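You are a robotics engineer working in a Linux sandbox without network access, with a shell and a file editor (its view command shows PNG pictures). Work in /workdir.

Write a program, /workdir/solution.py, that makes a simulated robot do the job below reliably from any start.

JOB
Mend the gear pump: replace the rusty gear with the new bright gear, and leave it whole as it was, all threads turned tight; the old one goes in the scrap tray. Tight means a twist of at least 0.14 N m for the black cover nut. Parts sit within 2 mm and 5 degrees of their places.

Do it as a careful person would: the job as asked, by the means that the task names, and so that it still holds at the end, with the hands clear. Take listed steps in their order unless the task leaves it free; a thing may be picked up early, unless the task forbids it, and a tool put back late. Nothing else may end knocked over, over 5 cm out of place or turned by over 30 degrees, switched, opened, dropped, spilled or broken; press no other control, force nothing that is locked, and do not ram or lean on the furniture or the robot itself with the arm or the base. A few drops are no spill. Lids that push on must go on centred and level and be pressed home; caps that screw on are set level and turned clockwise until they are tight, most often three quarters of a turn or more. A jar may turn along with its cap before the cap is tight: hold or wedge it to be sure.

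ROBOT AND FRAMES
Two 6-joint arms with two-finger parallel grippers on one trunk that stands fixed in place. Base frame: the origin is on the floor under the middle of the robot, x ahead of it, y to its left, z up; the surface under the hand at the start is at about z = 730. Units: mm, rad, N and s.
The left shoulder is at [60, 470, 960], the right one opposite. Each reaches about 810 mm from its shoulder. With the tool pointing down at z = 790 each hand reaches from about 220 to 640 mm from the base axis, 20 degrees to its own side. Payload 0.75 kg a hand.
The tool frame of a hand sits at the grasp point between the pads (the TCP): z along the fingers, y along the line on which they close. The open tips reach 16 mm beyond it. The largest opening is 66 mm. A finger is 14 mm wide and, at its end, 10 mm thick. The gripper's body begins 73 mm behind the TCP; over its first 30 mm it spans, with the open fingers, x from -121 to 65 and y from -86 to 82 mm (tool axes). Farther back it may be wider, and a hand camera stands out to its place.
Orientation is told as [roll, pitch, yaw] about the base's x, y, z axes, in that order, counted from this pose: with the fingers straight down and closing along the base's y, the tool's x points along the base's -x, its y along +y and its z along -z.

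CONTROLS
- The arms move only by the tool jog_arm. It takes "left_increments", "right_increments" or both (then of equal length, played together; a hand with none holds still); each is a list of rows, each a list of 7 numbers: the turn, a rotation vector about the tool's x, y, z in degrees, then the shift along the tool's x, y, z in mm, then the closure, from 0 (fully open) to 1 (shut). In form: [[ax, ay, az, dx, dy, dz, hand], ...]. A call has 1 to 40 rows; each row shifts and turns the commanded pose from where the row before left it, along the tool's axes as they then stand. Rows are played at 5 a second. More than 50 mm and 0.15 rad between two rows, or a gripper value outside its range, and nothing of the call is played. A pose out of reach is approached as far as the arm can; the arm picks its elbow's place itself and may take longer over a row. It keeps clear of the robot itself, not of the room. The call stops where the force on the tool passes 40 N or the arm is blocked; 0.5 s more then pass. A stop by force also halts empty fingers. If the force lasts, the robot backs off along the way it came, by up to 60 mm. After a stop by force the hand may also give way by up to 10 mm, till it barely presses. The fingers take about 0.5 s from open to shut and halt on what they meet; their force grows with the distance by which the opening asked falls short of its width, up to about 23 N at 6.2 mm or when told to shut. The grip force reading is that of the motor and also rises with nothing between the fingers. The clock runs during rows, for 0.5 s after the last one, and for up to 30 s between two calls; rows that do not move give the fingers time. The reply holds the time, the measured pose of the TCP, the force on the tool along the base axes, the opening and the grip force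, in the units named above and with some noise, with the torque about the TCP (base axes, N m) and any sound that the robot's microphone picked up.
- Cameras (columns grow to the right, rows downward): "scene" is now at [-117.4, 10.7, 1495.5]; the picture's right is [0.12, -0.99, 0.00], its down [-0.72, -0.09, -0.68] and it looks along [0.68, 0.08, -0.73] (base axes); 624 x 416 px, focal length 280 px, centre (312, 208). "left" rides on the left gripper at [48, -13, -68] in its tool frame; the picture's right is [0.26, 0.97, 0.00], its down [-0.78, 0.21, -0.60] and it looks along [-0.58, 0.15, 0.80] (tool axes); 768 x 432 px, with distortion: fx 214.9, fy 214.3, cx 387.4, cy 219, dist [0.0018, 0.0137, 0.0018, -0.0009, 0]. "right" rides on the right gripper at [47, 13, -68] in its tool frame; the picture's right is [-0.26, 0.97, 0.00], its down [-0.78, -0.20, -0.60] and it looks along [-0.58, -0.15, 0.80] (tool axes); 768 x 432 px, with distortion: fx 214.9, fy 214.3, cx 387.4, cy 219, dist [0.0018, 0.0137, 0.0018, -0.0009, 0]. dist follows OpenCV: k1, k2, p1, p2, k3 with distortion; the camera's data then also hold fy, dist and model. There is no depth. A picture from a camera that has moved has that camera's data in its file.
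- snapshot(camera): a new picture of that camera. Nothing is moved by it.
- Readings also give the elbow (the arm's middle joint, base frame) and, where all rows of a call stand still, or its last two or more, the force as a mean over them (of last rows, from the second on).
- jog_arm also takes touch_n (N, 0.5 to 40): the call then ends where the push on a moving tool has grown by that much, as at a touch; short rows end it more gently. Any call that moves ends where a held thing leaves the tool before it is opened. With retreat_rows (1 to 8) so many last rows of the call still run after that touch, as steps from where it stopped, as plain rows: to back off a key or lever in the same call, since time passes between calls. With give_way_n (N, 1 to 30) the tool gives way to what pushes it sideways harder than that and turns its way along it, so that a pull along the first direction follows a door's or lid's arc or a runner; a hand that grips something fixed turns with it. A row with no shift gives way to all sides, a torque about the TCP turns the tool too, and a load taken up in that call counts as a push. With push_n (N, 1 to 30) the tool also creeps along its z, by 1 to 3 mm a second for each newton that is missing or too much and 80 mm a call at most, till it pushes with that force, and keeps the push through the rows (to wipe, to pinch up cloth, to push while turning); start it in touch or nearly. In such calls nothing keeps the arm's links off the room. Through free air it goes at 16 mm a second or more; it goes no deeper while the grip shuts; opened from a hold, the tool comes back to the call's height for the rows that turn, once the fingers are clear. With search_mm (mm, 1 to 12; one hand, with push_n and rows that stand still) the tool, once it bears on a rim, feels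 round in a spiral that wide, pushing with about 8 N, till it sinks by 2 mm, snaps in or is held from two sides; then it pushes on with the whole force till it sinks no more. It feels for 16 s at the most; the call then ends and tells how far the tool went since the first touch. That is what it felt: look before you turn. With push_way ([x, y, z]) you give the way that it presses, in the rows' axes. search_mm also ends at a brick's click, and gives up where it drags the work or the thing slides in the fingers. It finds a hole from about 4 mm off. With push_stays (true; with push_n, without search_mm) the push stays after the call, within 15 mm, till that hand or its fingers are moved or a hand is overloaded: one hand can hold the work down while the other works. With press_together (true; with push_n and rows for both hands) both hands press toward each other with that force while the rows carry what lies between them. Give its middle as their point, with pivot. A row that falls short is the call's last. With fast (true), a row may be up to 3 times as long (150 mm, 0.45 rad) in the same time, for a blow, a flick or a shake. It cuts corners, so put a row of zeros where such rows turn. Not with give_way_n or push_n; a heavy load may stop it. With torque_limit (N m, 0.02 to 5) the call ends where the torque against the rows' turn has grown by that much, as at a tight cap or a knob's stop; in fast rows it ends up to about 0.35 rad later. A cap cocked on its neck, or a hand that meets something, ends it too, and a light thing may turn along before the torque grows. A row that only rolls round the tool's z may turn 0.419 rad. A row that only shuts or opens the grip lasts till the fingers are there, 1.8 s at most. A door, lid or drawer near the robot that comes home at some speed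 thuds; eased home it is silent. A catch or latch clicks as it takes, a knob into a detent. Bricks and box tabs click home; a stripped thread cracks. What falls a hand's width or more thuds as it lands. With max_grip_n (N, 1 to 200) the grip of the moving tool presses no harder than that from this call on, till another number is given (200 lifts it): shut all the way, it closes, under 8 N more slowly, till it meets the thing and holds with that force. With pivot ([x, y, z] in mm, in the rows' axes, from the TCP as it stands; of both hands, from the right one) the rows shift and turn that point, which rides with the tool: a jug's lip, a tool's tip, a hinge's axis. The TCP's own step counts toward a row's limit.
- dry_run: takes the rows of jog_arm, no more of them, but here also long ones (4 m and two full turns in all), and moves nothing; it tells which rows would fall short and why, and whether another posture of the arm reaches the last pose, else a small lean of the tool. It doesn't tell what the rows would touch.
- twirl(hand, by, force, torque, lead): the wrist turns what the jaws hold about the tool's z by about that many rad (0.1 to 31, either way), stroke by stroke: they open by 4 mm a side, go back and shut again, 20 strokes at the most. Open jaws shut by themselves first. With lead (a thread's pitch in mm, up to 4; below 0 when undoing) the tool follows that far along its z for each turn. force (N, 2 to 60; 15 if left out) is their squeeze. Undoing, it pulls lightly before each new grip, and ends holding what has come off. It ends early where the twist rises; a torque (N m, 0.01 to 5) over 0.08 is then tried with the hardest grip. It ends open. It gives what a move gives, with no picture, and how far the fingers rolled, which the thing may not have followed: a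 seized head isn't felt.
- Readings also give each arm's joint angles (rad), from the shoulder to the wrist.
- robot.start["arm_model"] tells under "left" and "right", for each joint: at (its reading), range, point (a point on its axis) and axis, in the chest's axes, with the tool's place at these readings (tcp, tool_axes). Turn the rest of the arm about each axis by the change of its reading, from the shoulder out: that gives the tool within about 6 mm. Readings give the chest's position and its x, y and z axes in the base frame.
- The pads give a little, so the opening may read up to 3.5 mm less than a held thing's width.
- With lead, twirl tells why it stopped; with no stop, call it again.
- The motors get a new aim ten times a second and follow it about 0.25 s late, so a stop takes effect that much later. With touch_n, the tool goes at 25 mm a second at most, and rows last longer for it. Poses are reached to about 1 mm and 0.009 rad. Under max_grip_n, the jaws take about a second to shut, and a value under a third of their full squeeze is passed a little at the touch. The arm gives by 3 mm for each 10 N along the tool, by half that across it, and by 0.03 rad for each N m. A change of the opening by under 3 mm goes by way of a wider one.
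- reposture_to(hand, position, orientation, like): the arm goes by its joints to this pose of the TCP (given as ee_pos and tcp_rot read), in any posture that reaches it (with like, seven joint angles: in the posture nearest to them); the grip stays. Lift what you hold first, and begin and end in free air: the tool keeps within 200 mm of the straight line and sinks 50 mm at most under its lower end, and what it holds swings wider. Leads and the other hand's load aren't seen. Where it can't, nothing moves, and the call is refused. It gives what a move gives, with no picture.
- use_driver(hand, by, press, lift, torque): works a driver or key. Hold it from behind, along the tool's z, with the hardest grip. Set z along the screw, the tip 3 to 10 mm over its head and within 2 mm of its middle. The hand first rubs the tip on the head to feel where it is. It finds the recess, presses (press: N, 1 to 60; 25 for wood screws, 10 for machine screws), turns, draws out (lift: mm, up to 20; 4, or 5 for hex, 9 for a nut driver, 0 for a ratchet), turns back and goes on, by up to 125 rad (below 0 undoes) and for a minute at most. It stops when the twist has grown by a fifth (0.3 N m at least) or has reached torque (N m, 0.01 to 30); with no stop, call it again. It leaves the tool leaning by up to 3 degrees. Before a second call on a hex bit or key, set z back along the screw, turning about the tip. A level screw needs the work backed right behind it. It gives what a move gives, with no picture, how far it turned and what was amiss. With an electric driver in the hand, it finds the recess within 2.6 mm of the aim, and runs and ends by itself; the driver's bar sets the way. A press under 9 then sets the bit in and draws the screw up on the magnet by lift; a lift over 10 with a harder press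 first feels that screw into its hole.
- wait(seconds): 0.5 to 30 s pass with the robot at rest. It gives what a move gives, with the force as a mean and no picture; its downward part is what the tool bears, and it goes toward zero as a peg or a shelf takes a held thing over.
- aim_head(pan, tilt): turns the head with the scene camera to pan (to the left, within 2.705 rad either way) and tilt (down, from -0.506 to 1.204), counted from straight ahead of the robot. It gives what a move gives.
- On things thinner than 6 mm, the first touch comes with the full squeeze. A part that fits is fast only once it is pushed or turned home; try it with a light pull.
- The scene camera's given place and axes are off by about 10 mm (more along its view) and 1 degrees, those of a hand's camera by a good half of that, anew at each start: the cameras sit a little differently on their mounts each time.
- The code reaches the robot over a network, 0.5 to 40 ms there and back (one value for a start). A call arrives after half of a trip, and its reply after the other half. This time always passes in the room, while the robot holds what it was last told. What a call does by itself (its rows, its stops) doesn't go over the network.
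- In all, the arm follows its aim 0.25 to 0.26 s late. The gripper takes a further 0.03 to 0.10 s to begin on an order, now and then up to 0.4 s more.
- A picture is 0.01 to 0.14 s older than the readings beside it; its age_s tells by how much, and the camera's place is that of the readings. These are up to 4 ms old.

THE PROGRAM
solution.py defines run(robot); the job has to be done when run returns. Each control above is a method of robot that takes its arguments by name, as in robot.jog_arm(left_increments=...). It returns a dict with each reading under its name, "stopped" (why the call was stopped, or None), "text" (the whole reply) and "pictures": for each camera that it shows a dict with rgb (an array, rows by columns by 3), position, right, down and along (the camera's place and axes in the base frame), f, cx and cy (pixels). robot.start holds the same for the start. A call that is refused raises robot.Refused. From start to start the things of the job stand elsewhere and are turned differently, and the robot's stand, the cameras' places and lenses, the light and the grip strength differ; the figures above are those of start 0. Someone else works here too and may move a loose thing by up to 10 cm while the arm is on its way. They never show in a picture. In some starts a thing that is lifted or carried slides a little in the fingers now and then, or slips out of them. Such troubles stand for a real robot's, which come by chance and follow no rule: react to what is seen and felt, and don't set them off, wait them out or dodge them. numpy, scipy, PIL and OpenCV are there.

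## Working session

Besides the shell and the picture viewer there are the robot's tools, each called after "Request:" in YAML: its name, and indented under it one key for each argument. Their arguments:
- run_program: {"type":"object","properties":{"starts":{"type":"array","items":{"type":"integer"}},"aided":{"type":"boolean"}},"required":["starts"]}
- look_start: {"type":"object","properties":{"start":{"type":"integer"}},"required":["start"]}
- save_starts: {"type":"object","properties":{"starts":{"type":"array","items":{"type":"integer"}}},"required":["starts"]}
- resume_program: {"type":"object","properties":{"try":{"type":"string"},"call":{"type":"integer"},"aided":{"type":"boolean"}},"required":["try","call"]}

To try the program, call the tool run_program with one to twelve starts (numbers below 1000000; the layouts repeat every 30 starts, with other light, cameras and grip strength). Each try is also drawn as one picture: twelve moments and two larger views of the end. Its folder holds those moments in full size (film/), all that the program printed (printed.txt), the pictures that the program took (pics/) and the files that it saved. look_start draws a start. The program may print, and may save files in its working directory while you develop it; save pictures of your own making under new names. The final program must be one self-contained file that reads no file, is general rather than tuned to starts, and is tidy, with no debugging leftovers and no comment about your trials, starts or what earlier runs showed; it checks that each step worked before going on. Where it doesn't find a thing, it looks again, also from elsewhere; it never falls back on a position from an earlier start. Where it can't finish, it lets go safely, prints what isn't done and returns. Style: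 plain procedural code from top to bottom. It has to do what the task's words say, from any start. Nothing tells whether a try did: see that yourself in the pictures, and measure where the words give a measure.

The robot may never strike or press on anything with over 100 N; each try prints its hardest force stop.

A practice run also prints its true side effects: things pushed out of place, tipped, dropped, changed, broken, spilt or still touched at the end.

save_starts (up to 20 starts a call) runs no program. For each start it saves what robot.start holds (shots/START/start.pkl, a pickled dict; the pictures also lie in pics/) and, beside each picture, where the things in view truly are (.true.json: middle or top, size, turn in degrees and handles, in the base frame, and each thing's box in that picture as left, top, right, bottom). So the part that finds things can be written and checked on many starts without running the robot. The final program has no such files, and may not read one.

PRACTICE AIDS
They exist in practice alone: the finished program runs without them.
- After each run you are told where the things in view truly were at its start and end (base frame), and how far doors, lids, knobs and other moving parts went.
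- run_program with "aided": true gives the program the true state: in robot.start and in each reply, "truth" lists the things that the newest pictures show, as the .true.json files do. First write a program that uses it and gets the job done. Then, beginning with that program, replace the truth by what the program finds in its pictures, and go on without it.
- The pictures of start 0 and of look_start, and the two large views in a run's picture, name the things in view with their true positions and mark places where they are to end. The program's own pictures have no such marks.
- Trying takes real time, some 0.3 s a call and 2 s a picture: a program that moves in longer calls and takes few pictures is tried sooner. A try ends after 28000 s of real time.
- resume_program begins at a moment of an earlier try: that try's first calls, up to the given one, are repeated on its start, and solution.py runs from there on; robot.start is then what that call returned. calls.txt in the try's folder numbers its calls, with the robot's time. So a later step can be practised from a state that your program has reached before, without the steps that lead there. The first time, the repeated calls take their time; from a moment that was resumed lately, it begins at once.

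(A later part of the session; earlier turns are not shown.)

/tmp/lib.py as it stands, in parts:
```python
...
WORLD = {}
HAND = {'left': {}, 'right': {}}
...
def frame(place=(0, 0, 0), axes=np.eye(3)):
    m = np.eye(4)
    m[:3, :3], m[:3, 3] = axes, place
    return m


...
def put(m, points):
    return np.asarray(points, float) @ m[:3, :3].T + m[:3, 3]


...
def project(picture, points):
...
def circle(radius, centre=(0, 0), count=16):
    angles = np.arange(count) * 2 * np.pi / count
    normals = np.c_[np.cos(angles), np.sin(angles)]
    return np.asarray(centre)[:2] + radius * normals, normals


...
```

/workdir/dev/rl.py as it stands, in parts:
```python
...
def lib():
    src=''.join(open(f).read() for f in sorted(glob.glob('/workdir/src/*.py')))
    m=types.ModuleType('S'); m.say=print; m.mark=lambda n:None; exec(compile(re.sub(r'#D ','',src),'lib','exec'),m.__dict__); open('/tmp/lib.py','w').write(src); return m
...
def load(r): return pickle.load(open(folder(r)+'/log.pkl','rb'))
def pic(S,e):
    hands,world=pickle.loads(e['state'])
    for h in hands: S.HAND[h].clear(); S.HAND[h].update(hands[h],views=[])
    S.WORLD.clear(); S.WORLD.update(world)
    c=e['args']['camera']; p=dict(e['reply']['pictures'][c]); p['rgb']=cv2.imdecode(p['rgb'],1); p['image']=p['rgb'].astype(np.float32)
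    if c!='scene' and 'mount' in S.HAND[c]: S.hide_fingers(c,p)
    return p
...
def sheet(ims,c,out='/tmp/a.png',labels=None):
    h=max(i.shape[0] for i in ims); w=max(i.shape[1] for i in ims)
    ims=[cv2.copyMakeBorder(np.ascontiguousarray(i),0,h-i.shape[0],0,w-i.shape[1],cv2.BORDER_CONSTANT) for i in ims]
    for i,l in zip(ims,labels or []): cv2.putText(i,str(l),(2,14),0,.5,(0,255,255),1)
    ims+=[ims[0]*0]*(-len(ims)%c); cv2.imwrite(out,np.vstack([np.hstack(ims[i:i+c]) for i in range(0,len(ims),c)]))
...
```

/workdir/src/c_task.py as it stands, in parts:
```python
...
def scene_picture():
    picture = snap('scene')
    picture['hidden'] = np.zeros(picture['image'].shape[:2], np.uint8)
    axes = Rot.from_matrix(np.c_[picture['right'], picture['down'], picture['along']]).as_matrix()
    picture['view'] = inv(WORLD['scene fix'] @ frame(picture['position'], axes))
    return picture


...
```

View /workdir/runs/022_start25/film.png

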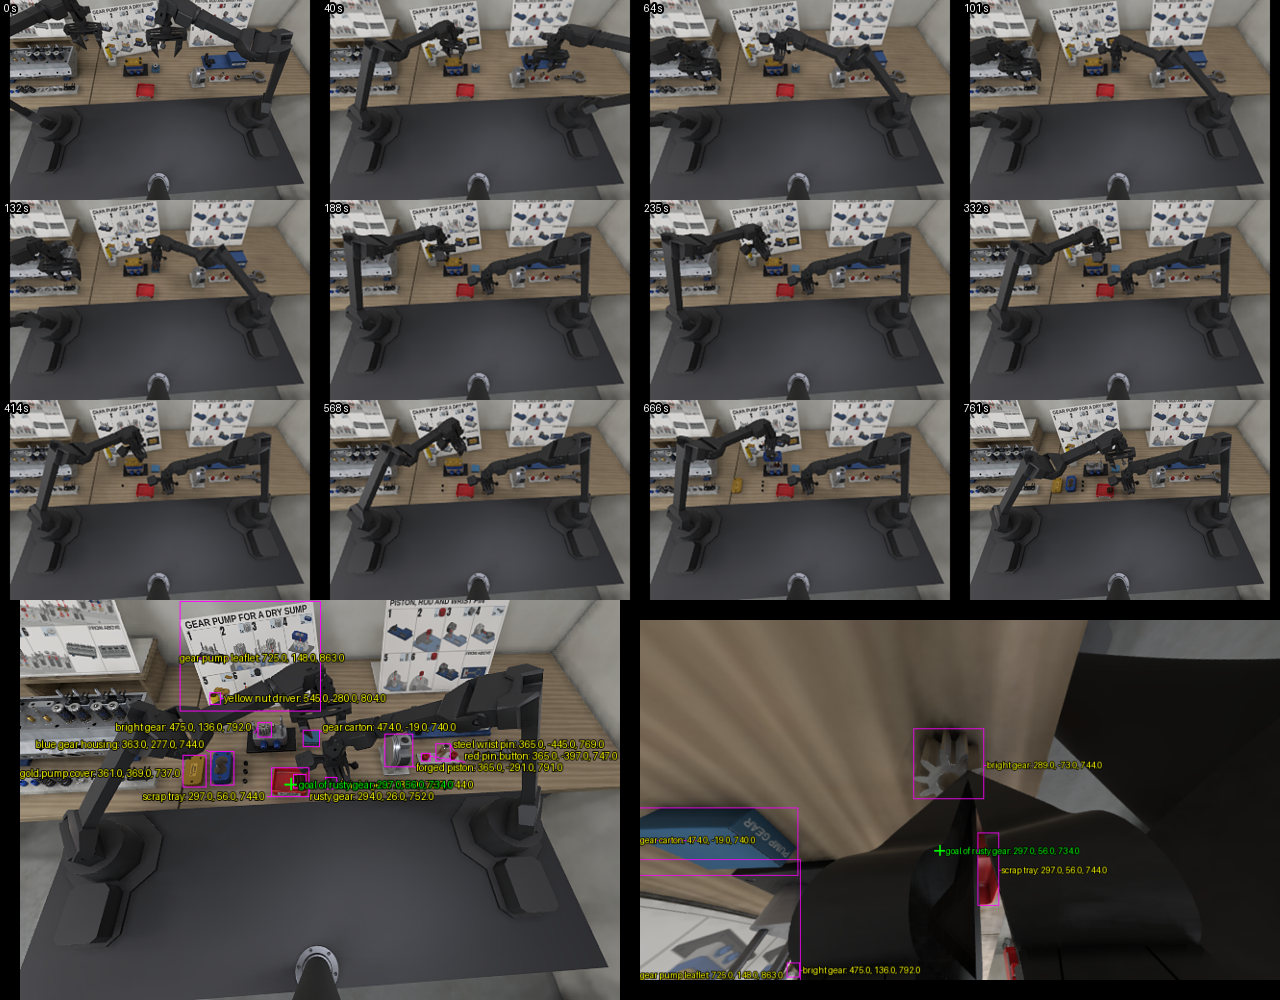

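```bash
cd /workdir && grep -n "MARK ready" runs/022_start25/notes.txt runs/022_start16/notes.txt; python dev/rl.py 022_start25 84 125 right | cut -c1-330 | tail -22; echo; python - <<'E'
import sys; sys.path.insert(0,'/workdir/dev'); from rl import *
for r in sorted(glob.glob('/workdir/runs/02[12]*')):
    L=load(r)
    for e in L:
        s=e['reply'].get('stopped')
        if s and 'torque_limit' not in e['args']: print(r[-11:],e['n'],e['stack'][-5:-2],list(e['args'])[0][:5],s[:150])
E
```

```text
runs/022_start25/notes.txt:27:98: MARK ready
runs/022_start16/notes.txt:25:83: MARK ready
104 jog_a roll 0 P [277.6 -55.8 774.2] [ 5.8 -5.2 98.6] F [-0.2, 0.2, 0.8] T [-0.07, 0.04, -0.01] w 0.2 20.9   
105 jog_a play 0 P [277.6 -55.8 774.2] [ 5.8 -5.2 98.6] F [1.1, -0.9, 0.4] T [-0.05, 0.05, 0.0] w 0.2 20.4   
106 jog_a play 0 P [277.6 -55.8 774.2] [ 5.8 -5.2 98.6] F [0.1, -0.1, -0.2] T [-0.06, 0.04, -0.02] w 0.2 20.8   
107 jog_a play 0 P [277.6 -55.8 774.2] [ 5.8 -5.2 98.6] F [-0.5, -1.3, -0.1] T [-0.05, 0.04, 0.0] w 0.2 20.8   
108 jog_a play 0 P [277.6 -55.8 774.2] [ 5.8 -5.2 98.6] F [0.5, 0.0, -0.4] T [-0.03, 0.05, 0.0] w 0.2 20.4   
109 jog_a play 0 P [277.6 -55.8 774.2] [ 5.8 -5.2 98.6] F [-0.4, -0.1, -0.8] T [-0.04, 0.04, -0.02] w 0.2 20.7   
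110 jog_a play 0 P [277.6 -55.8 774.2] [ 5.8 -5.2 98.6] F [0.9, -0.1, -0.2] T [-0.03, 0.03, -0.02] w 0.2 20.6   
111 jog_a play 0 P [277.6 -55.8 774.2] [ 5.8 -5.2 98.6] F [0.0, -0.2, -0.7] T [-0.05, 0.03, 0.01] w 0.2 20.2   
112 jog_a roll 0 P [277.6 -55.8 774.2] [ 5.8 -5.2 98.6] F [0.1, 1.6, 0.1] T [-0.05, 0.03, 0.01] w 0.2 20.4   
113 jog_a play 0 P [277.6 -55.8 774.2] [ 5.8 -5.2 98.6] F [-0.8, -0.2, -0.6] T [-0.01, 0.01, -0.03] w 0.2 20.8   
114 jog_a roll 0 P [277.6 -55.8 774.2] [ 5.8 -5.2 98.6] F [0.1, -0.3, 1.2] T [0.01, 0.05, 0.01] w 0.2 20.3   
115 jog_a play 0 P [277.6 -55.8 774.2] [ 5.8 -5.2 98.6] F [-0.4, 0.1, 0.6] T [-0.02, -0.01, 0.02] w 0.2 20.4   
116 jog_a play 0 P [277.6 -55.8 774.2] [ 5.8 -5.2 98.6] F [0.6, 0.2, -0.1] T [-0.03, 0.01, 0.0] w 0.2 20.7   
117 jog_a roll 0 P [277.6 -55.8 774.2] [ 5.8 -5.2 98.6] F [0.0, -0.9, 1.3] T [-0.02, 0.02, 0.0] w 0.2 20.7   
118 jog_a play 0 P [277.6 -55.8 774.2] [ 5.8 -5.2 98.6] F [-0.7, -0.5, 0.4] T [-0.03, 0.03, -0.01] w 0.2 21.1   
119 jog_a roll 0 P [277.7 -55.6 774.2] [ 5.8 -5.3 98.6] F [0.9, -0.1, 0.2] T [-0.01, 0.03, -0.01] w 0.2 20.7   
120 jog_a play 0 P [277.7 -55.6 774.2] [ 5.8 -5.3 98.6] F [-0.2, 0.1, 0.0] T [0.01, 0.01, -0.01] w 0.2 20.7   
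121 jog_a play 0 P [277.7 -55.6 774.2] [ 5.8 -5.3 98.6] F [-0.2, -0.8, 0.4] T [0.01, 0.01, -0.02] w 0.2 21.0   
122 jog_a play 0 P [277.7 -55.6 774.2] [ 5.8 -5.3 98.6] F [1.3, -0.1, 0.8] T [0.02, 0.02, -0.02] w 0.2 20.4   
123 jog_a play 0 P [277.7 -55.6 774.2] [ 5.8 -5.3 98.6] F [-0.9, 0.4, 0.1] T [-0.01, 0.01, 0.03] w 0.2 21.1   
124 jog_a roll 0 P [277.7 -55.6 774.2] [ 5.8 -5.3 98.6] F [-0.6, -0.6, 0.1] T [-0.03, -0.04, -0.02] w 0.2 20.1   
125 jog_a play 0 P [277.7 -55.6 774.2] [ 5.8 -5.3 98.6] F [0.3, 0.4, 0.1] T [-0.02, 0.03, 0.03] w 0.2 20.4   

/021_start4 517 ['lower_onto', 'travel', 'glide'] left_ stopped in row 9 (left hand): the held thing left the tool; the commanded pose is now the measured one
/021_start4 544 ['lower_onto', 'travel', 'glide'] left_ stopped in row 8 (left hand): the held thing left the tool; the commanded pose is now the measured one
/021_start4 786 ['fit_nut', 'screw_home', 'turn_back'] left_ stopped in row 5 (left hand): the force on the tool passed its limit at 47 N (the readings are from after the stop); the commanded pose is now the mea
/021_start4 787 ['turn_back', 'settle', 'trim'] left_ stopped in row 2 (left hand): the force on the tool passed its limit at 47 N (the readings are from after the stop); the commanded pose is now the mea
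/021_start4 813 ['fit_nut', 'screw_home', 'turn_back'] left_ stopped in row 5 (left hand): the force on the tool passed its limit at 48 N (the readings are from after the stop); the commanded pose is now the mea
/021_start4 814 ['turn_back', 'settle', 'trim'] left_ stopped in row 2 (left hand): the force on the tool passed its limit at 47 N (the readings are from after the stop); the commanded pose is now the mea
/021_start4 840 ['fit_nut', 'screw_home', 'turn_back'] left_ stopped in row 5 (left hand): the force on the tool passed its limit at 45 N (the readings are from after the stop); the commanded pose is now the mea
/021_start4 842 ['turn_back', 'settle', 'trim'] left_ stopped in row 2 (left hand): the force on the tool passed its limit at 53 N (the readings are from after the stop); the commanded pose is now the mea
/021_start4 844 ['fit_nut', 'screw_home', 'turn_back'] left_ stopped in row 6 (left hand): the force on the tool passed its limit at 51 N (the readings are from after the stop); the commanded pose is now the mea
/021_start4 852 ['turn_back', 'settle', 'trim'] left_ stopped in row 1 (left hand): the arm was blocked (hand on something outside); the commanded pose is now the measured one
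/021_start4 1128 ['fit_nut', 'screw_home', 'turn_back'] left_ stopped in row 5 (left hand): the force on the tool passed its limit at 40 N (the readings are from after the stop); the commanded pose is now the mea
/021_start4 1131 ['turn_back', 'settle', 'trim'] left_ stopped in row 2 (left hand): the arm was blocked (hand on something outside); the commanded pose is now the measured one
/021_start4 1157 ['fit_nut', 'screw_home', 'turn_back'] left_ stopped in row 5 (left hand): the force on the tool passed its limit at 47 N (the readings are from after the stop); the commanded pose is now the mea
/021_start4 1158 ['turn_back', 'settle', 'trim'] left_ stopped in row 2 (left hand): the force on the tool passed its limit at 60 N (the readings are from after the stop); the commanded pose is now the mea
/021_start4 1184 ['fit_nut', 'screw_home', 'turn_back'] left_ stopped in row 5 (left hand): the force on the tool passed its limit at 52 N (the readings are from after the stop); the commanded pose is now the mea
/021_start4 1186 ['turn_back', 'settle', 'trim'] left_ stopped in row 2 (left hand): the force on the tool passed its limit at 48 N (the readings are from after the stop); the commanded pose is now the mea
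/021_start4 1203 ['fit_nut', 'screw_home', 'turn_back'] left_ stopped in row 5 (left hand): the force on the tool passed its limit at 40 N (the readings are from after the stop); the commanded pose is now the mea
/021_start4 1208 ['fit_nut', 'screw_home', 'turn_back'] left_ stopped in row 6 (left hand): the force on the tool passed its limit at 40 N (the readings are from after the stop); the commanded pose is now the mea
/021_start4 1213 ['fit_nut', 'screw_home', 'turn_back'] left_ stopped in row 13 (left hand): the force on the tool passed its limit at 56 N (the readings are from after the stop); the commanded pose is now the me
/021_start4 1214 ['turn_back', 'settle', 'trim'] left_ stopped in row 2 (left hand): the force on the tool passed its limit at 40 N (the readings are from after the stop); the commanded pose is now the mea
/021_start9 655 ['fit_nut', 'screw_home', 'turn_back'] left_ stopped in row 5 (left hand): the force on the tool passed its limit at 40 N (the readings are from after the stop); the commanded pose is now the mea
/021_start9 657 ['turn_back', 'settle', 'trim'] left_ stopped in row 2 (left hand): the force on the tool passed its limit at 49 N (the readings are from after the stop); the commanded pose is now the mea
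022_start16 365 ['pick_up', 'rise', 'glide'] left_ stopped in row 11 (left hand): the held thing left the tool; the commanded pose is now the measured one
/022_start2 486 ['set_down', 'travel', 'glide'] right stopped in row 8 (right hand): the held thing left the tool; the commanded pose is now the measured one
022_start25 98 ['withdraw', 'travel', 'glide'] right stopped in row 1 (right hand): the held thing left the tool; the commanded pose is now the measured one
022_start25 510 ['find_part', 'travel', 'glide'] left_ stopped in row 17 (left hand): the force on the tool passed its limit at 41 N (the readings are from after the stop) (hand on the other arm); the comm
```

```bash
cd /workdir && python dev/rl.py 022_start25 66 99 right | cut -c1-300; sed -n 18,27p runs/022_start25/notes.txt | cut -c1-250
```

```text
66 jog_a play 2 P [472.3 -19.7 770.4] [ 5.2 -4.6 83.8] F [-6.5, -8.1, 1.4] T [0.08, -0.13, 0.03] w 53.9 0.1   
67 jog_a play 1 P [473.6 -18.8 775.5] [ 5.2 -5.  83.8] F [-7.1, -7.1, 0.8] T [0.06, -0.08, -0.02] w 53.9 0.2   
68 jog_a play 3 P [473.9 -18.  776.8] [ 5.3 -5.2 83.8] F [-6.5, -6.8, -0.3] T [0.13, -0.08, 0.03] w 53.9 0.0   
69 jog_a play 6 P [476.8 -16.4 828.8] [ 5.2 -5.9 83.5] F [4.4, 4.9, -2.4] T [0.08, -0.02, 0.0] w 53.9 0.1   
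70 jog_a play 20 P [ 267.4 -339.   961.5] [ 0.9 -0.8 -0.2] F [4.0, 3.6, -0.4] T [0.07, -0.12, 0.06] w 53.9 0.0   
71 jog_a play 20 P [469.6 -22.1 854.1] [ 3.8 -3.3  0.1] F [2.7, 2.9, 3.4] T [-0.11, 0.07, 0.01] w 65.9 0.1   
72 snap right
73 jog_a play 19 P [472.2 -24.4 798.7] [ 5.1 -3.8 83.6] F [-9.1, -10.1, 1.0] T [-0.15, 0.08, 0.0] w 54.1 0.0   
74 snap right
75 jog_a play 2 P [473.4 -19.7 796.3] [ 5.2 -5.  83.6] F [-9.8, -10.6, 0.1] T [0.01, 0.03, 0.0] w 54.1 0.0   
76 jog_a play 2 P [474.4 -18.7 796.4] [ 5.2 -5.4 83.7] F [-2.0, -2.1, 1.1] T [-0.09, 0.12, -0.03] w 54.1 0.0   
77 jog_a play 2 P [472.6 -19.9 792. ] [ 4.8 -4.5 83.8] F [-9.2, -11.6, 0.1] T [0.13, -0.08, -0.02] w 54.1 0.0   
78 jog_a play 2 P [473.5 -19.5 789.9] [ 4.6 -4.7 83.8] F [-9.6, -10.6, 0.7] T [0.02, 0.02, -0.01] w 54.1 0.1   
79 jog_a play 2 P [470.8 -23.2 784.1] [ 4.8 -5.  83.8] F [10.7, 11.9, -1.9] T [-0.15, 0.04, -0.04] w 54.1 0.1   
80 jog_a play 2 P [472.2 -21.2 780.9] [ 5.  -6.1 83.6] F [10.5, 12.2, -2.5] T [-0.18, 0.09, 0.04] w 54.1 0.1   
81 jog_a play 2 P [473.3 -19.9 782.4] [ 5.3 -6.6 83.7] F [9.4, 10.2, -2.2] T [-0.13, 0.06, -0.02] w 54.1 0.2   
82 jog_a play 2 P [473.6 -21.4 777.6] [ 5.3 -6.6 83.7] F [9.7, 11.3, -1.7] T [-0.15, 0.07, 0.0] w 54.1 0.0   
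83 jog_a play 2 P [473.  -21.1 777.7] [ 5.4 -5.7 83.8] F [-9.7, -10.7, 2.0] T [0.08, -0.14, 0.0] w 54.1 0.1   
84 jog_a play 2 P [473.6 -20.4 775.6] [ 5.4 -5.8 83.8] F [-9.6, -9.6, 0.6] T [0.09, -0.13, 0.03] w 54.1 0.1   
85 jog_a play 2 P [473.4 -20.6 773.8] [ 5.4 -5.7 83.8] F [-5.6, -4.8, 2.6] T [-0.14, 0.08, 0.04] w 54.1 0.0   
86 jog_a play 2 P [473.5 -20.5 769.8] [ 5.4 -5.3 83.8] F [-9.4, -10.8, 1.6] T [0.12, -0.05, -0.03] w 54.1 0.1   
87 jog_a play 1 P [474.5 -19.7 771.4] [ 5.4 -5.6 83.9] F [7.7, 7.6, -0.6] T [-0.11, 0.1, 0.03] w 54.1 0.1   
88 jog_a play 3 P [474.4 -19.8 771.1] [ 5.4 -5.7 83.8] F [8.5, 9.7, 2.6] T [-0.23, 0.17, 0.04] w 36.1 28.7   
89 snap right
90 jog_a play 6 P [474.8 -19.2 786.8] [ 5.4 -5.7 83.5] F [-1.0, -0.9, -5.0] T [0.08, -0.11, 0.0] w 36.1 28.9   
91 snap right
92 jog_a play 12 P [279. -55. 781.] [ 5.7 -5.5 98.4] F [1.3, 1.7, 0.7] T [-0.13, 0.08, 0.0] w 36.1 28.6   
93 snap right
94 jog_a play 2 P [276.1 -55.9 778.6] [ 6.3 -5.1 98.5] F [1.4, 2.3, 1.2] T [-0.16, 0.05, 0.01] w 36.1 28.7   
95 jog_a play 2 P [276.9 -57.6 774.3] [ 5.8 -4.8 98.6] F [0.7, -0.1, 1.3] T [-0.09, 0.12, 0.01] w 36.1 28.6   
96 jog_a play 2 P [277.7 -55.1 774.6] [ 6.  -5.6 98.6] F [-1.4, -1.6, 7.9] T [-0.15, -0.15, 0.01] w 22.1 0.0   
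97 snap right
98 jog_a play 24 P [276.8 -57.2 773.6] [ 5.7 -4.8 98.8] F [-1.9, -0.6, 0.8] T [-0.12, 0.1, 0.03] w 0.2 20.5  stopped in row 1 (right hand): the held thing left the tool; the commanded pose is now the measured one ['stopped in row 1 (right hand): the held thing left the tool; the commanded pose is no
99 jog_a play 0 P [277.4 -56.1 774.2] [ 5.8 -5.1 98.6] F [-0.5, -0.9, 0.9] T [-0.1, 0.05, 0.01] w 0.2 20.8   
50: sight new gear [(-100, array([  -4.  , -139.98,  -28.34,   30.26]))] ['[-2, -139, -13] y-96 t0']
66: at grip new gear [ 0.14  0.15  0.24  0.47 -0.81  0.03] [  -4.14 -140.13   -6.58    5.26   -4.59   84.09]
72: sight new gear [(-100, array([  -3.84, -139.18,  -27.84,   30.05])), (-63, array([   1.03, -139.25,  -39.38,   30.25]))] ['[-2, -139, -13] y-96 t0']
74: sight new gear [(-100, array([  -3.15, -140.97,  -28.76,   30.19]))] ['[-2, -139, -13] y-96 t0']
86: at grip new gear [-0.22 -0.11  0.43 -0.08 -0.43 -0.11] [  -2.93 -140.86   -7.18    5.44   -5.29   84.15]
89: load new gear 1.0 [0.06 0.06 0.09] [ 2.79  0.25 23.27]
91: load new gear 0.99 [-0.07 -0.04  0.04] [ 2.72  0.28 23.34]
93: load new gear 0.99 [ 0.07 -0.36  0.03] [ 2.31  0.21 23.73]
97: LOST new gear [-198.53 -176.63   -2.46    5.98   -5.58   98.92] ['[-189, -190, -33] y-89 t0']
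98: MARK ready
```

```bash
cd /workdir && sed -n '/MARK open/,$p' runs/022_start16/notes.txt | cut -c1-220 | grep -v "load " | tail -48 | head -36
```

```text
634: sight first nut [(-100, array([-124.31,   83.86,  -47.52,    0.19])), (-100, array([-124.32,   83.86,  -47.49,    0.48])), (-100, array([-124.32,   83.86,  -47.5 ,   59.92]))] ['[-124, 84, -42] y30 t0', '[-161, 86, 
636: sight first nut [] ['[-189, 25, -42] y23 t0', '[-161, 86, -42] y30 t0', '[-91, 84, -42] y30 t0']
638: sight first nut [] ['[-189, 25, -42] y23 t0', '[-161, 86, -42] y30 t0', '[-91, 84, -42] y30 t0']
640: sight first nut [] ['[-189, 25, -42] y23 t0', '[-161, 86, -42] y30 t0', '[-91, 84, -42] y30 t0']
642: sight first nut [] ['[-189, 25, -42] y23 t0', '[-161, 86, -42] y30 t0', '[-91, 84, -42] y30 t0']
644: sight first nut [] ['[-189, 25, -42] y23 t0', '[-161, 86, -42] y30 t0', '[-91, 84, -42] y30 t0']
646: sight first nut [] ['[-189, 25, -42] y23 t0', '[-91, 84, -42] y30 t0']
648: sight first nut [(-82, array([-188.8 ,   25.45,  -47.49,   -5.47])), (-82, array([-188.75,   25.41,  -47.66,   -7.05])), (-82, array([-188.75,   25.41,  -47.66,   52.64]))] ['[-189, 25, -42] y23 t0', '[-161, 86, -42
650: sight first nut [(-100, array([-188.94,   25.87,  -47.86,   -7.09])), (-100, array([-188.94,   25.87,  -47.85,   52.77])), (-100, array([-189.2 ,   26.07,  -47.28,   -4.51]))] ['[-189, 25, -42] y23 t0', '[-161, 86, 
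660: at grip first nut [ -0.21   0.53 -17.13   0.23   0.35  -0.41] [-188.74   25.34  -12.72   -0.     -0.44  -66.68]
665: sight first nut [(-100, array([-189.43,   25.76,  -48.08,   -7.28])), (-100, array([-189.43,   25.76,  -48.08,   52.54])), (-100, array([-189.53,   25.7 ,  -47.86,   51.58]))] ['[-189, 25, -42] y23 t0', '[-161, 86, 
667: sight first nut [(-100, array([-189.12,   25.44,  -48.15,   -7.76])), (-100, array([-189.12,   25.45,  -48.15,   52.1 ])), (-100, array([-189.23,   25.6 ,  -47.77,   49.62]))] ['[-189, 25, -42] y23 t0', '[-161, 86, 
678: at grip first nut [ -0.08   0.94 -15.78   0.62  -0.06  -0.13] [-189.05   24.5   -14.37   -0.59   -0.31  -67.63]
683: sight first nut [(-100, array([-188.53,   26.05,  -48.22,   53.22])), (-100, array([-188.53,   26.06,  -48.23,   -6.54])), (-100, array([-188.64,   26.04,  -47.98,   50.28]))] ['[-189, 25, -42] y23 t0', '[-161, 86, 
685: sight first nut [(-100, array([-188.55,   25.28,  -48.13,   -7.57])), (-100, array([-188.55,   25.28,  -48.13,   52.3 ])), (-100, array([-188.68,   25.43,  -47.75,   49.74]))] ['[-189, 25, -42] y23 t0', '[-161, 86, 
697: at grip first nut [ -3.06   1.2  -15.4    1.07   0.59   0.03] [-185.5    24.06  -14.74   -0.6    -1.14  -67.6 ]
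702: sight first nut [(-100, array([-188.84,   25.61,  -48.16,   52.89])), (-100, array([-188.84,   25.61,  -48.16,   -6.9 ])), (-100, array([-188.94,   25.59,  -47.92,   49.97]))] ['[-189, 25, -42] y23 t0', '[-161, 86, 
704: sight first nut [(-100, array([-188.65,   25.94,  -48.14,   -7.65])), (-100, array([-188.65,   25.94,  -48.15,   52.25])), (-100, array([-188.77,   26.09,  -47.76,   49.61]))] ['[-189, 25, -42] y23 t0', '[-161, 86, 
714: at grip first nut [ -0.41   1.03 -17.42   0.35   0.49   0.09] [-188.24   24.91  -12.72   -0.02   -0.64  -67.74]
719: sight first nut [(-100, array([-188.71,   25.85,  -48.32,   53.43])), (-100, array([-188.7 ,   25.85,  -48.32,   -6.36])), (-100, array([-188.83,   25.81,  -48.03,   50.99]))] ['[-189, 25, -42] y23 t0', '[-161, 86, 
721: sight first nut [(-100, array([-189.  ,   25.8 ,  -48.22,   -6.65])), (-100, array([-189.  ,   25.8 ,  -48.22,   53.2 ])), (-100, array([-189.13,   25.94,  -47.82,   49.2 ]))] ['[-189, 25, -42] y23 t0', '[-161, 86, 
731: at grip first nut [ -0.37   1.52 -16.68   0.69   0.06   0.16] [-188.64   24.27  -13.54   -0.58   -0.45  -66.8 ]
736: sight first nut [(-100, array([-188.43,   25.53,  -48.3 ,   -7.26])), (-100, array([-188.43,   25.52,  -48.3 ,   52.48])), (-100, array([-188.56,   25.5 ,  -48.03,   49.94]))] ['[-189, 25, -42] y23 t0', '[-161, 86, 
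738: sight first nut [(-100, array([-188.4 ,   25.69,  -48.28,   53.04])), (-100, array([-188.4 ,   25.7 ,  -48.28,   -6.79])), (-100, array([-188.53,   25.85,  -47.86,   49.24]))] ['[-189, 25, -42] y23 t0', '[-161, 86, 
748: at grip first nut [ -1.06   1.96 -16.33   0.67   0.48  -0.08] [-187.35   23.73  -13.95   -0.32   -0.81  -66.88]
753: sight first nut [(-100, array([-188.32,   26.08,  -48.4 ,   -7.34])), (-100, array([-188.32,   26.08,  -48.39,   52.45])), (-100, array([-188.41,   26.04,  -48.17,   51.28]))] ['[-189, 25, -42] y23 t0', '[-161, 86, 
755: sight first nut [(-100, array([-189.24,   25.47,  -48.29,   -7.29])), (-100, array([-189.24,   25.47,  -48.29,   52.59])), (-100, array([-189.35,   25.6 ,  -47.93,   50.18]))] ['[-189, 25, -42] y23 t0', '[-161, 86, 
766: at grip first nut [ -0.3    0.52 -15.92   0.49  -0.3   -0.68] [-188.95   24.94  -14.37   -0.6    -0.01  -66.6 ]
769: Traceback (most recent call last):
  File "solution.py", line 1591, in run
    main(robot)
    ~~~~^^^^^^^
  File "solution.py", line 1610, in main
    def main(robot): job(robot)
                     ~~~^^^^^^^
  File "solution.py", line 1559, in job
```

View /workdir/runs/022_start16/film.png

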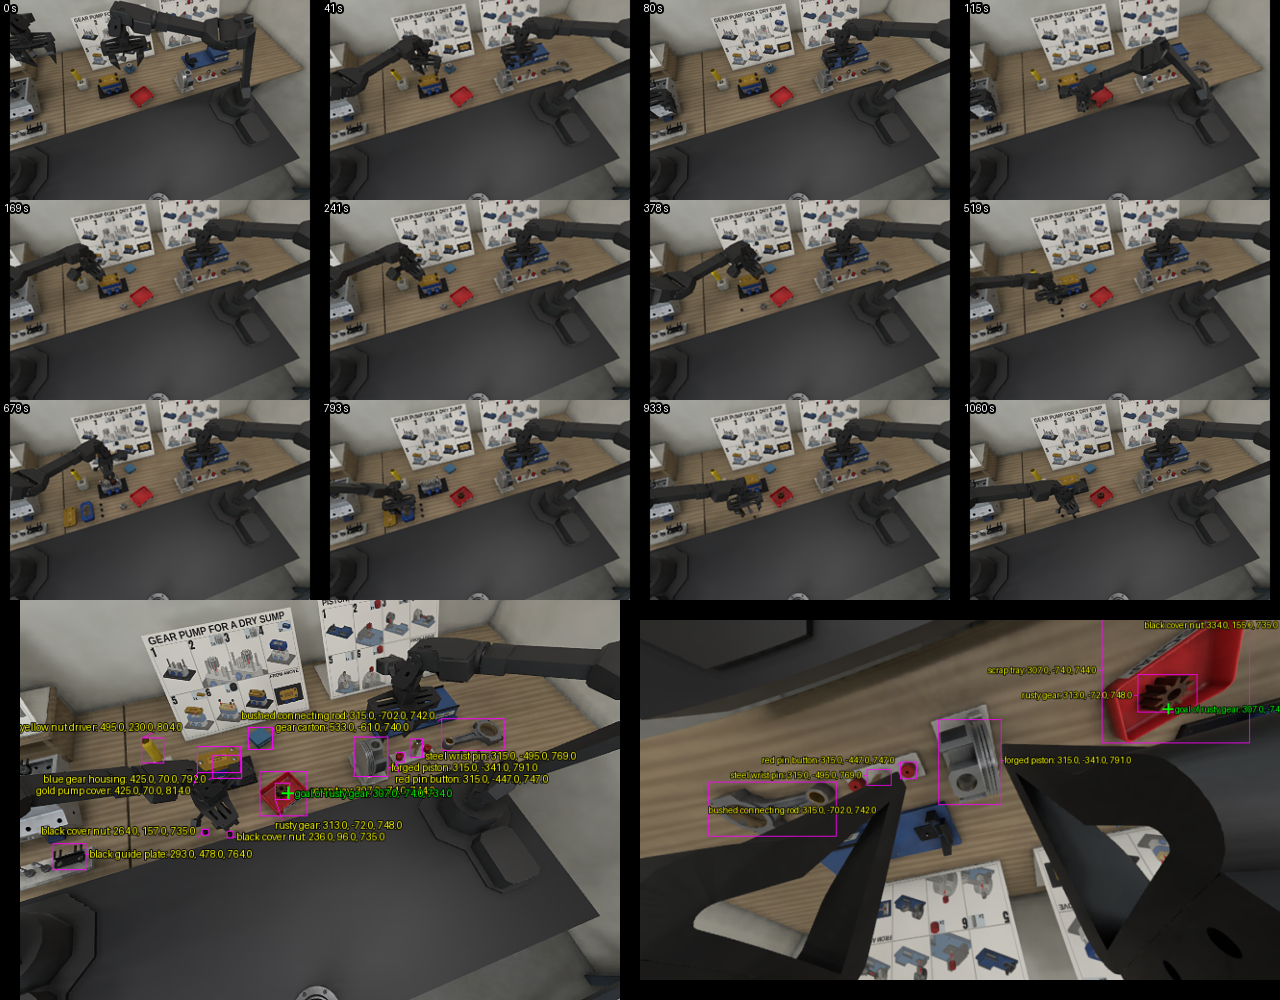

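```bash
cd /workdir && cat > /tmp/x.py <<'E'
import sys; sys.path.insert(0,'/workdir/dev'); from rl import *
S=lib(); S.truth=lambda n:''
L=load('022_start16')
E=[e for e in L if e['name']=='snapshot' and 636<=e['n']<=667]
ims=[]
for e in E[:9]:
    p=pic(S,e); ims.append(p['rgb'][0:400,120:650,::-1])
sheet(ims,3,labels=[e['n'] for e in E])
E
python /tmp/x.py; python dev/rl.py 022_start16 651 662 | cut -c1-200
```

```text
651 jog_a play 2 P [243.7  99.  785.3] [  0.   -0.2 -66.3] F [0.2, -0.5, 2.2] T [0.14, 0.02, -0.01] w 23.9 0.0   
652 jog_a play 2 P [242.9 100.7 781.2] [  0.3   0.2 -66.5] F [-1.3, 1.4, 2.5] T [-0.03, -0.03, 0.06] w 23.9 0.1   
653 jog_a play 2 P [243.3  99.9 779.2] [  0.1  -0.  -66.7] F [-1.4, 1.3, 2.2] T [0.12, 0.05, 0.0] w 23.9 0.1   
654 jog_a play 2 P [242.2  98.7 775.4] [ -0.1  -0.  -66.8] F [-0.9, 3.6, 2.2] T [0.02, -0.04, -0.03] w 23.9 0.0   
655 jog_a play 2 P [244.4  98.9 774.2] [ -0.2  -0.2 -66.5] F [0.2, -1.1, 2.6] T [0.12, 0.09, 0.03] w 23.9 0.0   
656 jog_a play 2 P [243.8  97.9 772.6] [ -0.6  -0.3 -66.3] F [0.2, -2.0, 1.8] T [0.13, 0.05, -0.01] w 23.9 0.0   
657 jog_a play 2 P [242.2  99.7 768.4] [  0.1   0.1 -67.1] F [-0.2, -0.2, 2.1] T [0.08, 0.08, 0.0] w 23.9 0.0   
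658 jog_a play 2 P [242.4  99.3 765.6] [  0.   -0.  -66.7] F [-1.0, 2.9, 1.5] T [-0.1, -0.05, -0.03] w 23.9 0.0   
659 jog_a play 2 P [243.1  97.8 764.3] [ -0.2  -0.5 -66.6] F [0.9, -0.8, 1.5] T [0.14, 0.06, -0.02] w 23.9 0.1   
660 jog_a play 2 P [243.4  98.4 764.3] [ -0.   -0.4 -66.2] F [-0.4, 4.1, 8.3] T [-0.34, 0.36, 0.0] w 23.9 0.1   
661 jog_a play 1 P [243.4  98.4 764.3] [ -0.   -0.4 -66.2] F [1.5, -1.2, -0.7] T [-0.05, -0.02, 0.02] w 23.9 0.0   
662 jog_a play 3 P [243.4  98.4 764.3] [ -0.   -0.4 -66.2] F [0.2, -1.8, -1.5] T [0.0, 0.01, 0.04] w 23.9 0.0   
```

View /tmp/a.png

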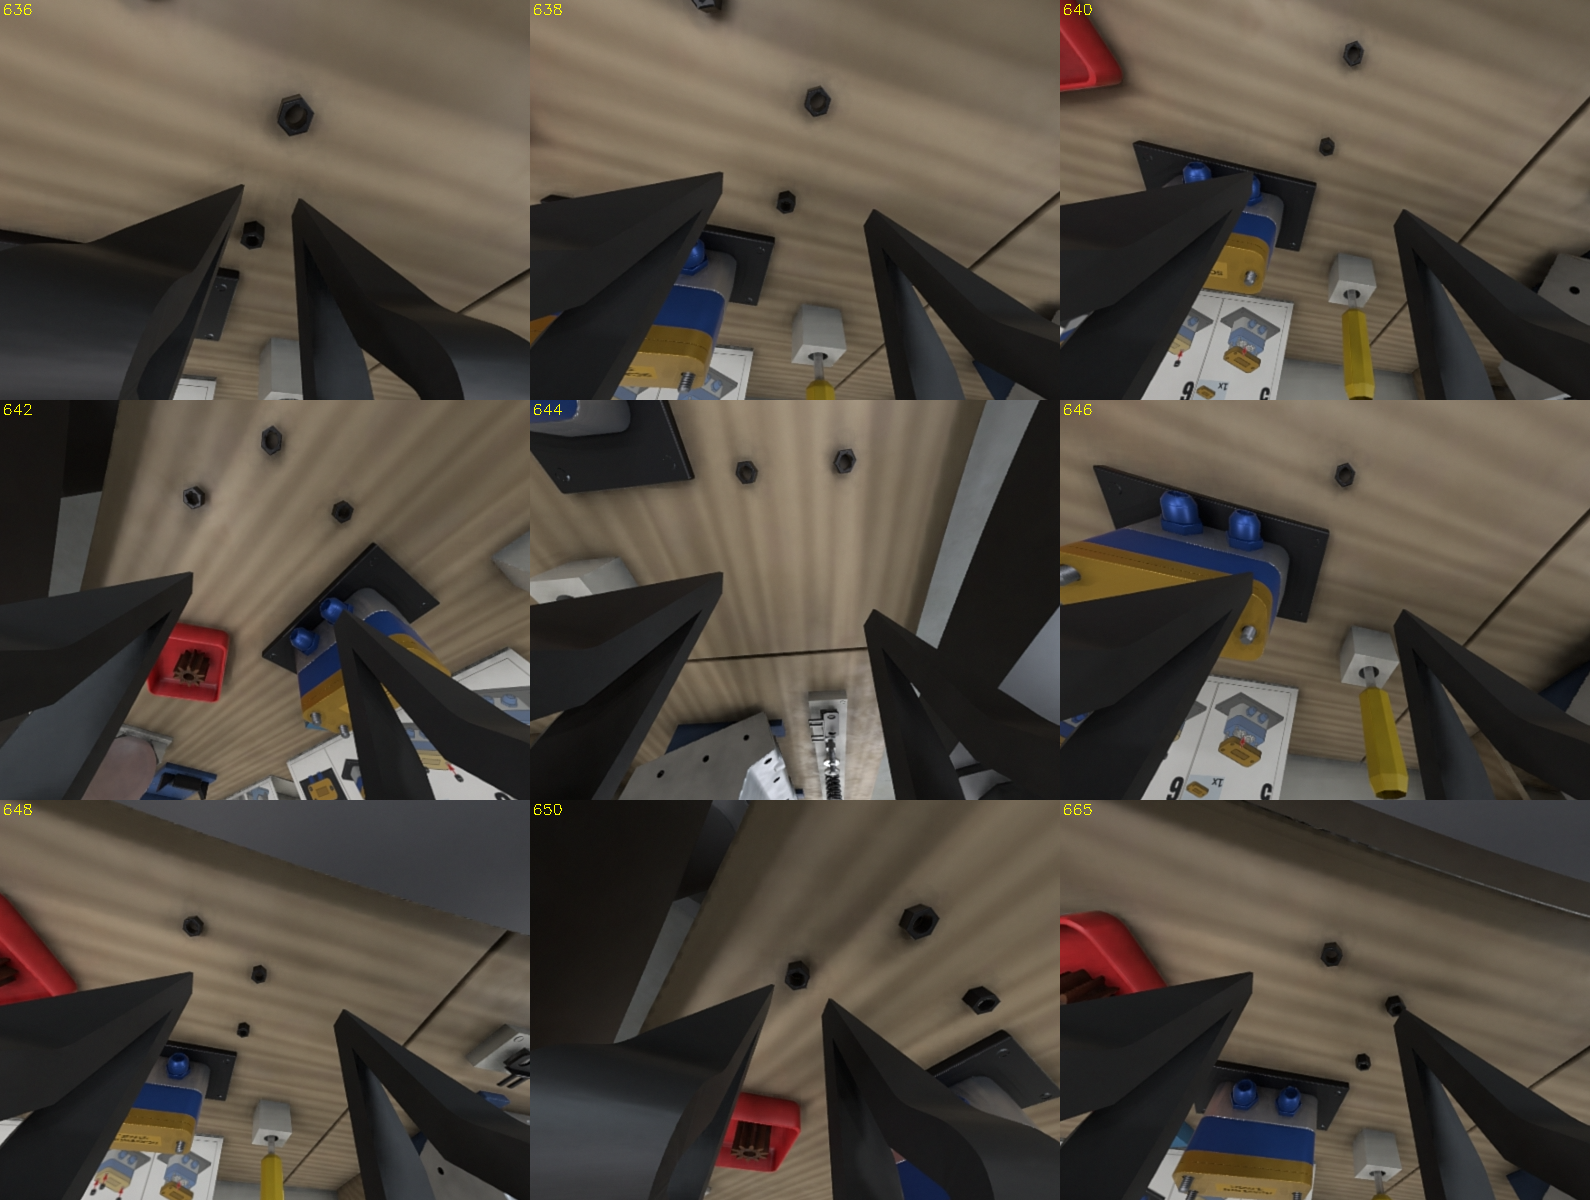

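```bash
cd /workdir && cat > /tmp/x.py <<'E'
import sys; sys.path.insert(0,'/workdir/dev'); from rl import *
S=lib(); S.truth=lambda n:''
L=load('022_start16')
ims=[]
def line(im,p,view,x,z,col):
    P=np.c_[np.full(200,x),np.linspace(-600,600,200),np.full(200,z)]; C=S.put(view,P); C=C[C[:,2]>0.4*np.linalg.norm(C[:,:2],axis=1)]
    for u in S.project(p,C): cv2.circle(im,tuple(u.round().astype(int).tolist()),1,col,-1)
for e in L:
    if e['name']=='snapshot' and (e['n'] in(642,644,648,650,665) or (e['args']['camera']=='scene' and e['n']>30)):
        p=pic(S,e); im=p['rgb'][...,::-1].copy(); im=np.clip(im*1.6,0,255).astype(np.uint8)
        view=S.inv(e['tool']['left']@S.HAND['left']['mount']) if e['args']['camera']!='scene' else S.inv(S.WORLD['scene fix']@S.frame(p['position'],np.c_[p['right'],p['down'],p['along']]))
        line(im,p,view,170,837,(0,255,0)); line(im,p,view,170,817,(0,0,255)); line(im,p,view,190,730,(255,0,0))
        ims.append(im)
sheet(ims,2)
E
python /tmp/x.py
```

```text
(no output)
```

View /tmp/a.png

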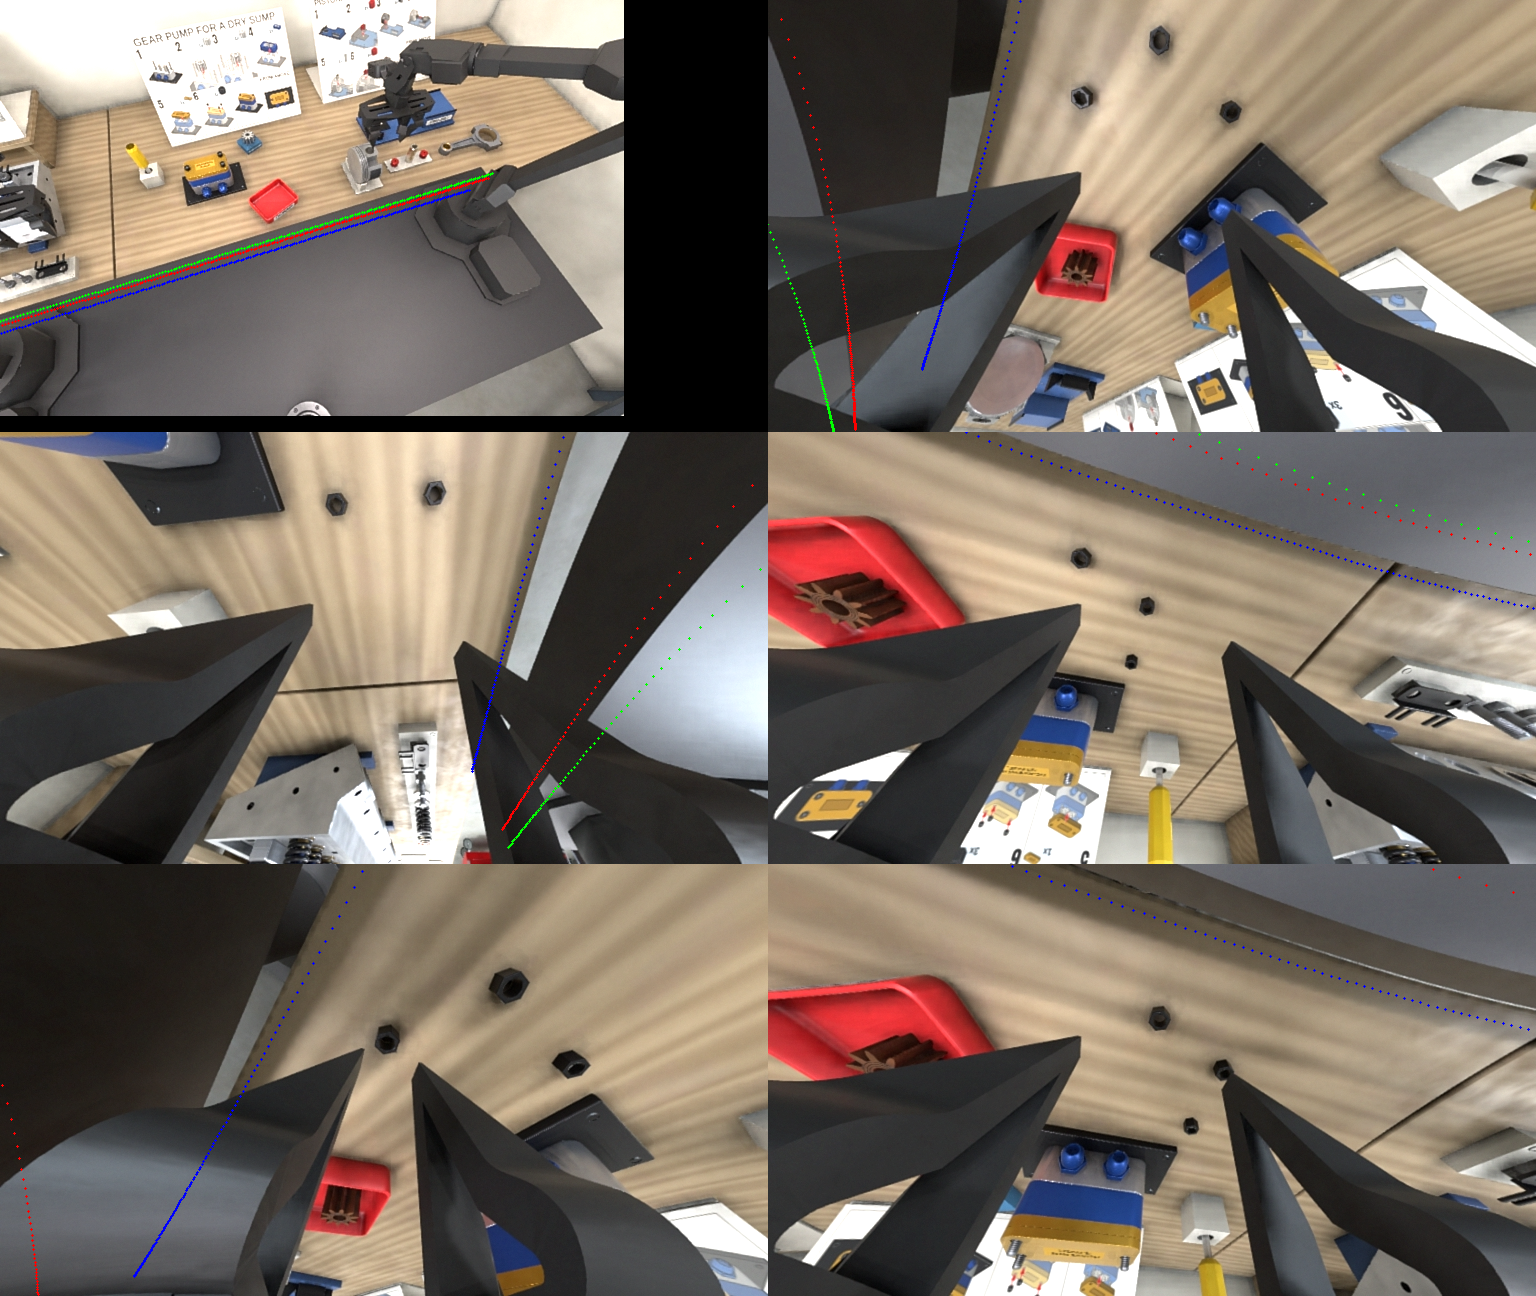

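```bash
cd /workdir && cat > /tmp/x.py <<'E'
import sys; sys.path.insert(0,'/workdir/dev'); from rl import *
S=lib(); S.truth=lambda n:''
L=load('022_start16')
pix={644:[(590,288),(700,140)],648:[(232,5),(700,148)],665:[(500,20),(760,110)],'s':[(260,232),(130,271),(400,189)]}
A=[];B=[]
for e in L:
    if e['name']!='snapshot': continue
    k=e['n'] if e['n'] in pix else 's' if (e['args']['camera']=='scene' and e['n']>30) else None
    if k is None: continue
    p=pic(S,e)
    cam=e['tool']['left']@S.HAND['left']['mount'] if k!='s' else S.WORLD['scene fix']@S.frame(p['position'],np.c_[p['right'],p['down'],p['along']])
    for u in pix[k]:
        K=np.array([[p['f'],0,p['cx']],[0,p.get('fy',p['f']),p['cy']],[0,0,1]])
        x=cv2.undistortPoints(np.array([[u]],float),K,np.array(p.get('dist',np.zeros(5))))[0,0]
        d=cam[:3,:3]@np.r_[x,1]; n=np.array([-d[2],d[0]]); n/=np.linalg.norm(n); A.append(n); B.append(n@cam[[0,2],3]); print(k,cam[:3,3],d)
A=np.array(A);B=np.array(B); x=np.linalg.lstsq(A,B,rcond=None)[0]; print(x,A@x-B)
print(S.WORLD['pump'][:3,3])
E
python /tmp/x.py
```

```text
s [-120.45  -32.32 1475.05] [ 0.45  0.02 -0.91]
s [-120.45  -32.32 1475.05] [ 0.48  0.45 -0.97]
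s [-120.45  -32.32 1475.05] [ 0.42 -0.44 -0.84]
644 [300.69 154.47 925.64] [-0.82  0.95 -0.62]
644 [300.69 154.47 925.64] [-1.32  0.46 -1.03]
648 [184.3  144.82 920.8 ] [ 0.01 -0.72 -1.39]
648 [184.3  144.82 920.8 ] [-0.01  1.43 -0.98]
665 [190.38  84.3  880.86] [-0.25  0.45 -1.36]
665 [190.38  84.3  880.86] [-0.18  1.57 -1.1 ]
[188.2  844.47] [-3.16 -1.85 -7.06 -3.29 -5.3   3.12  5.01  4.41  3.62]
[432.35  74.68 777.05]
```

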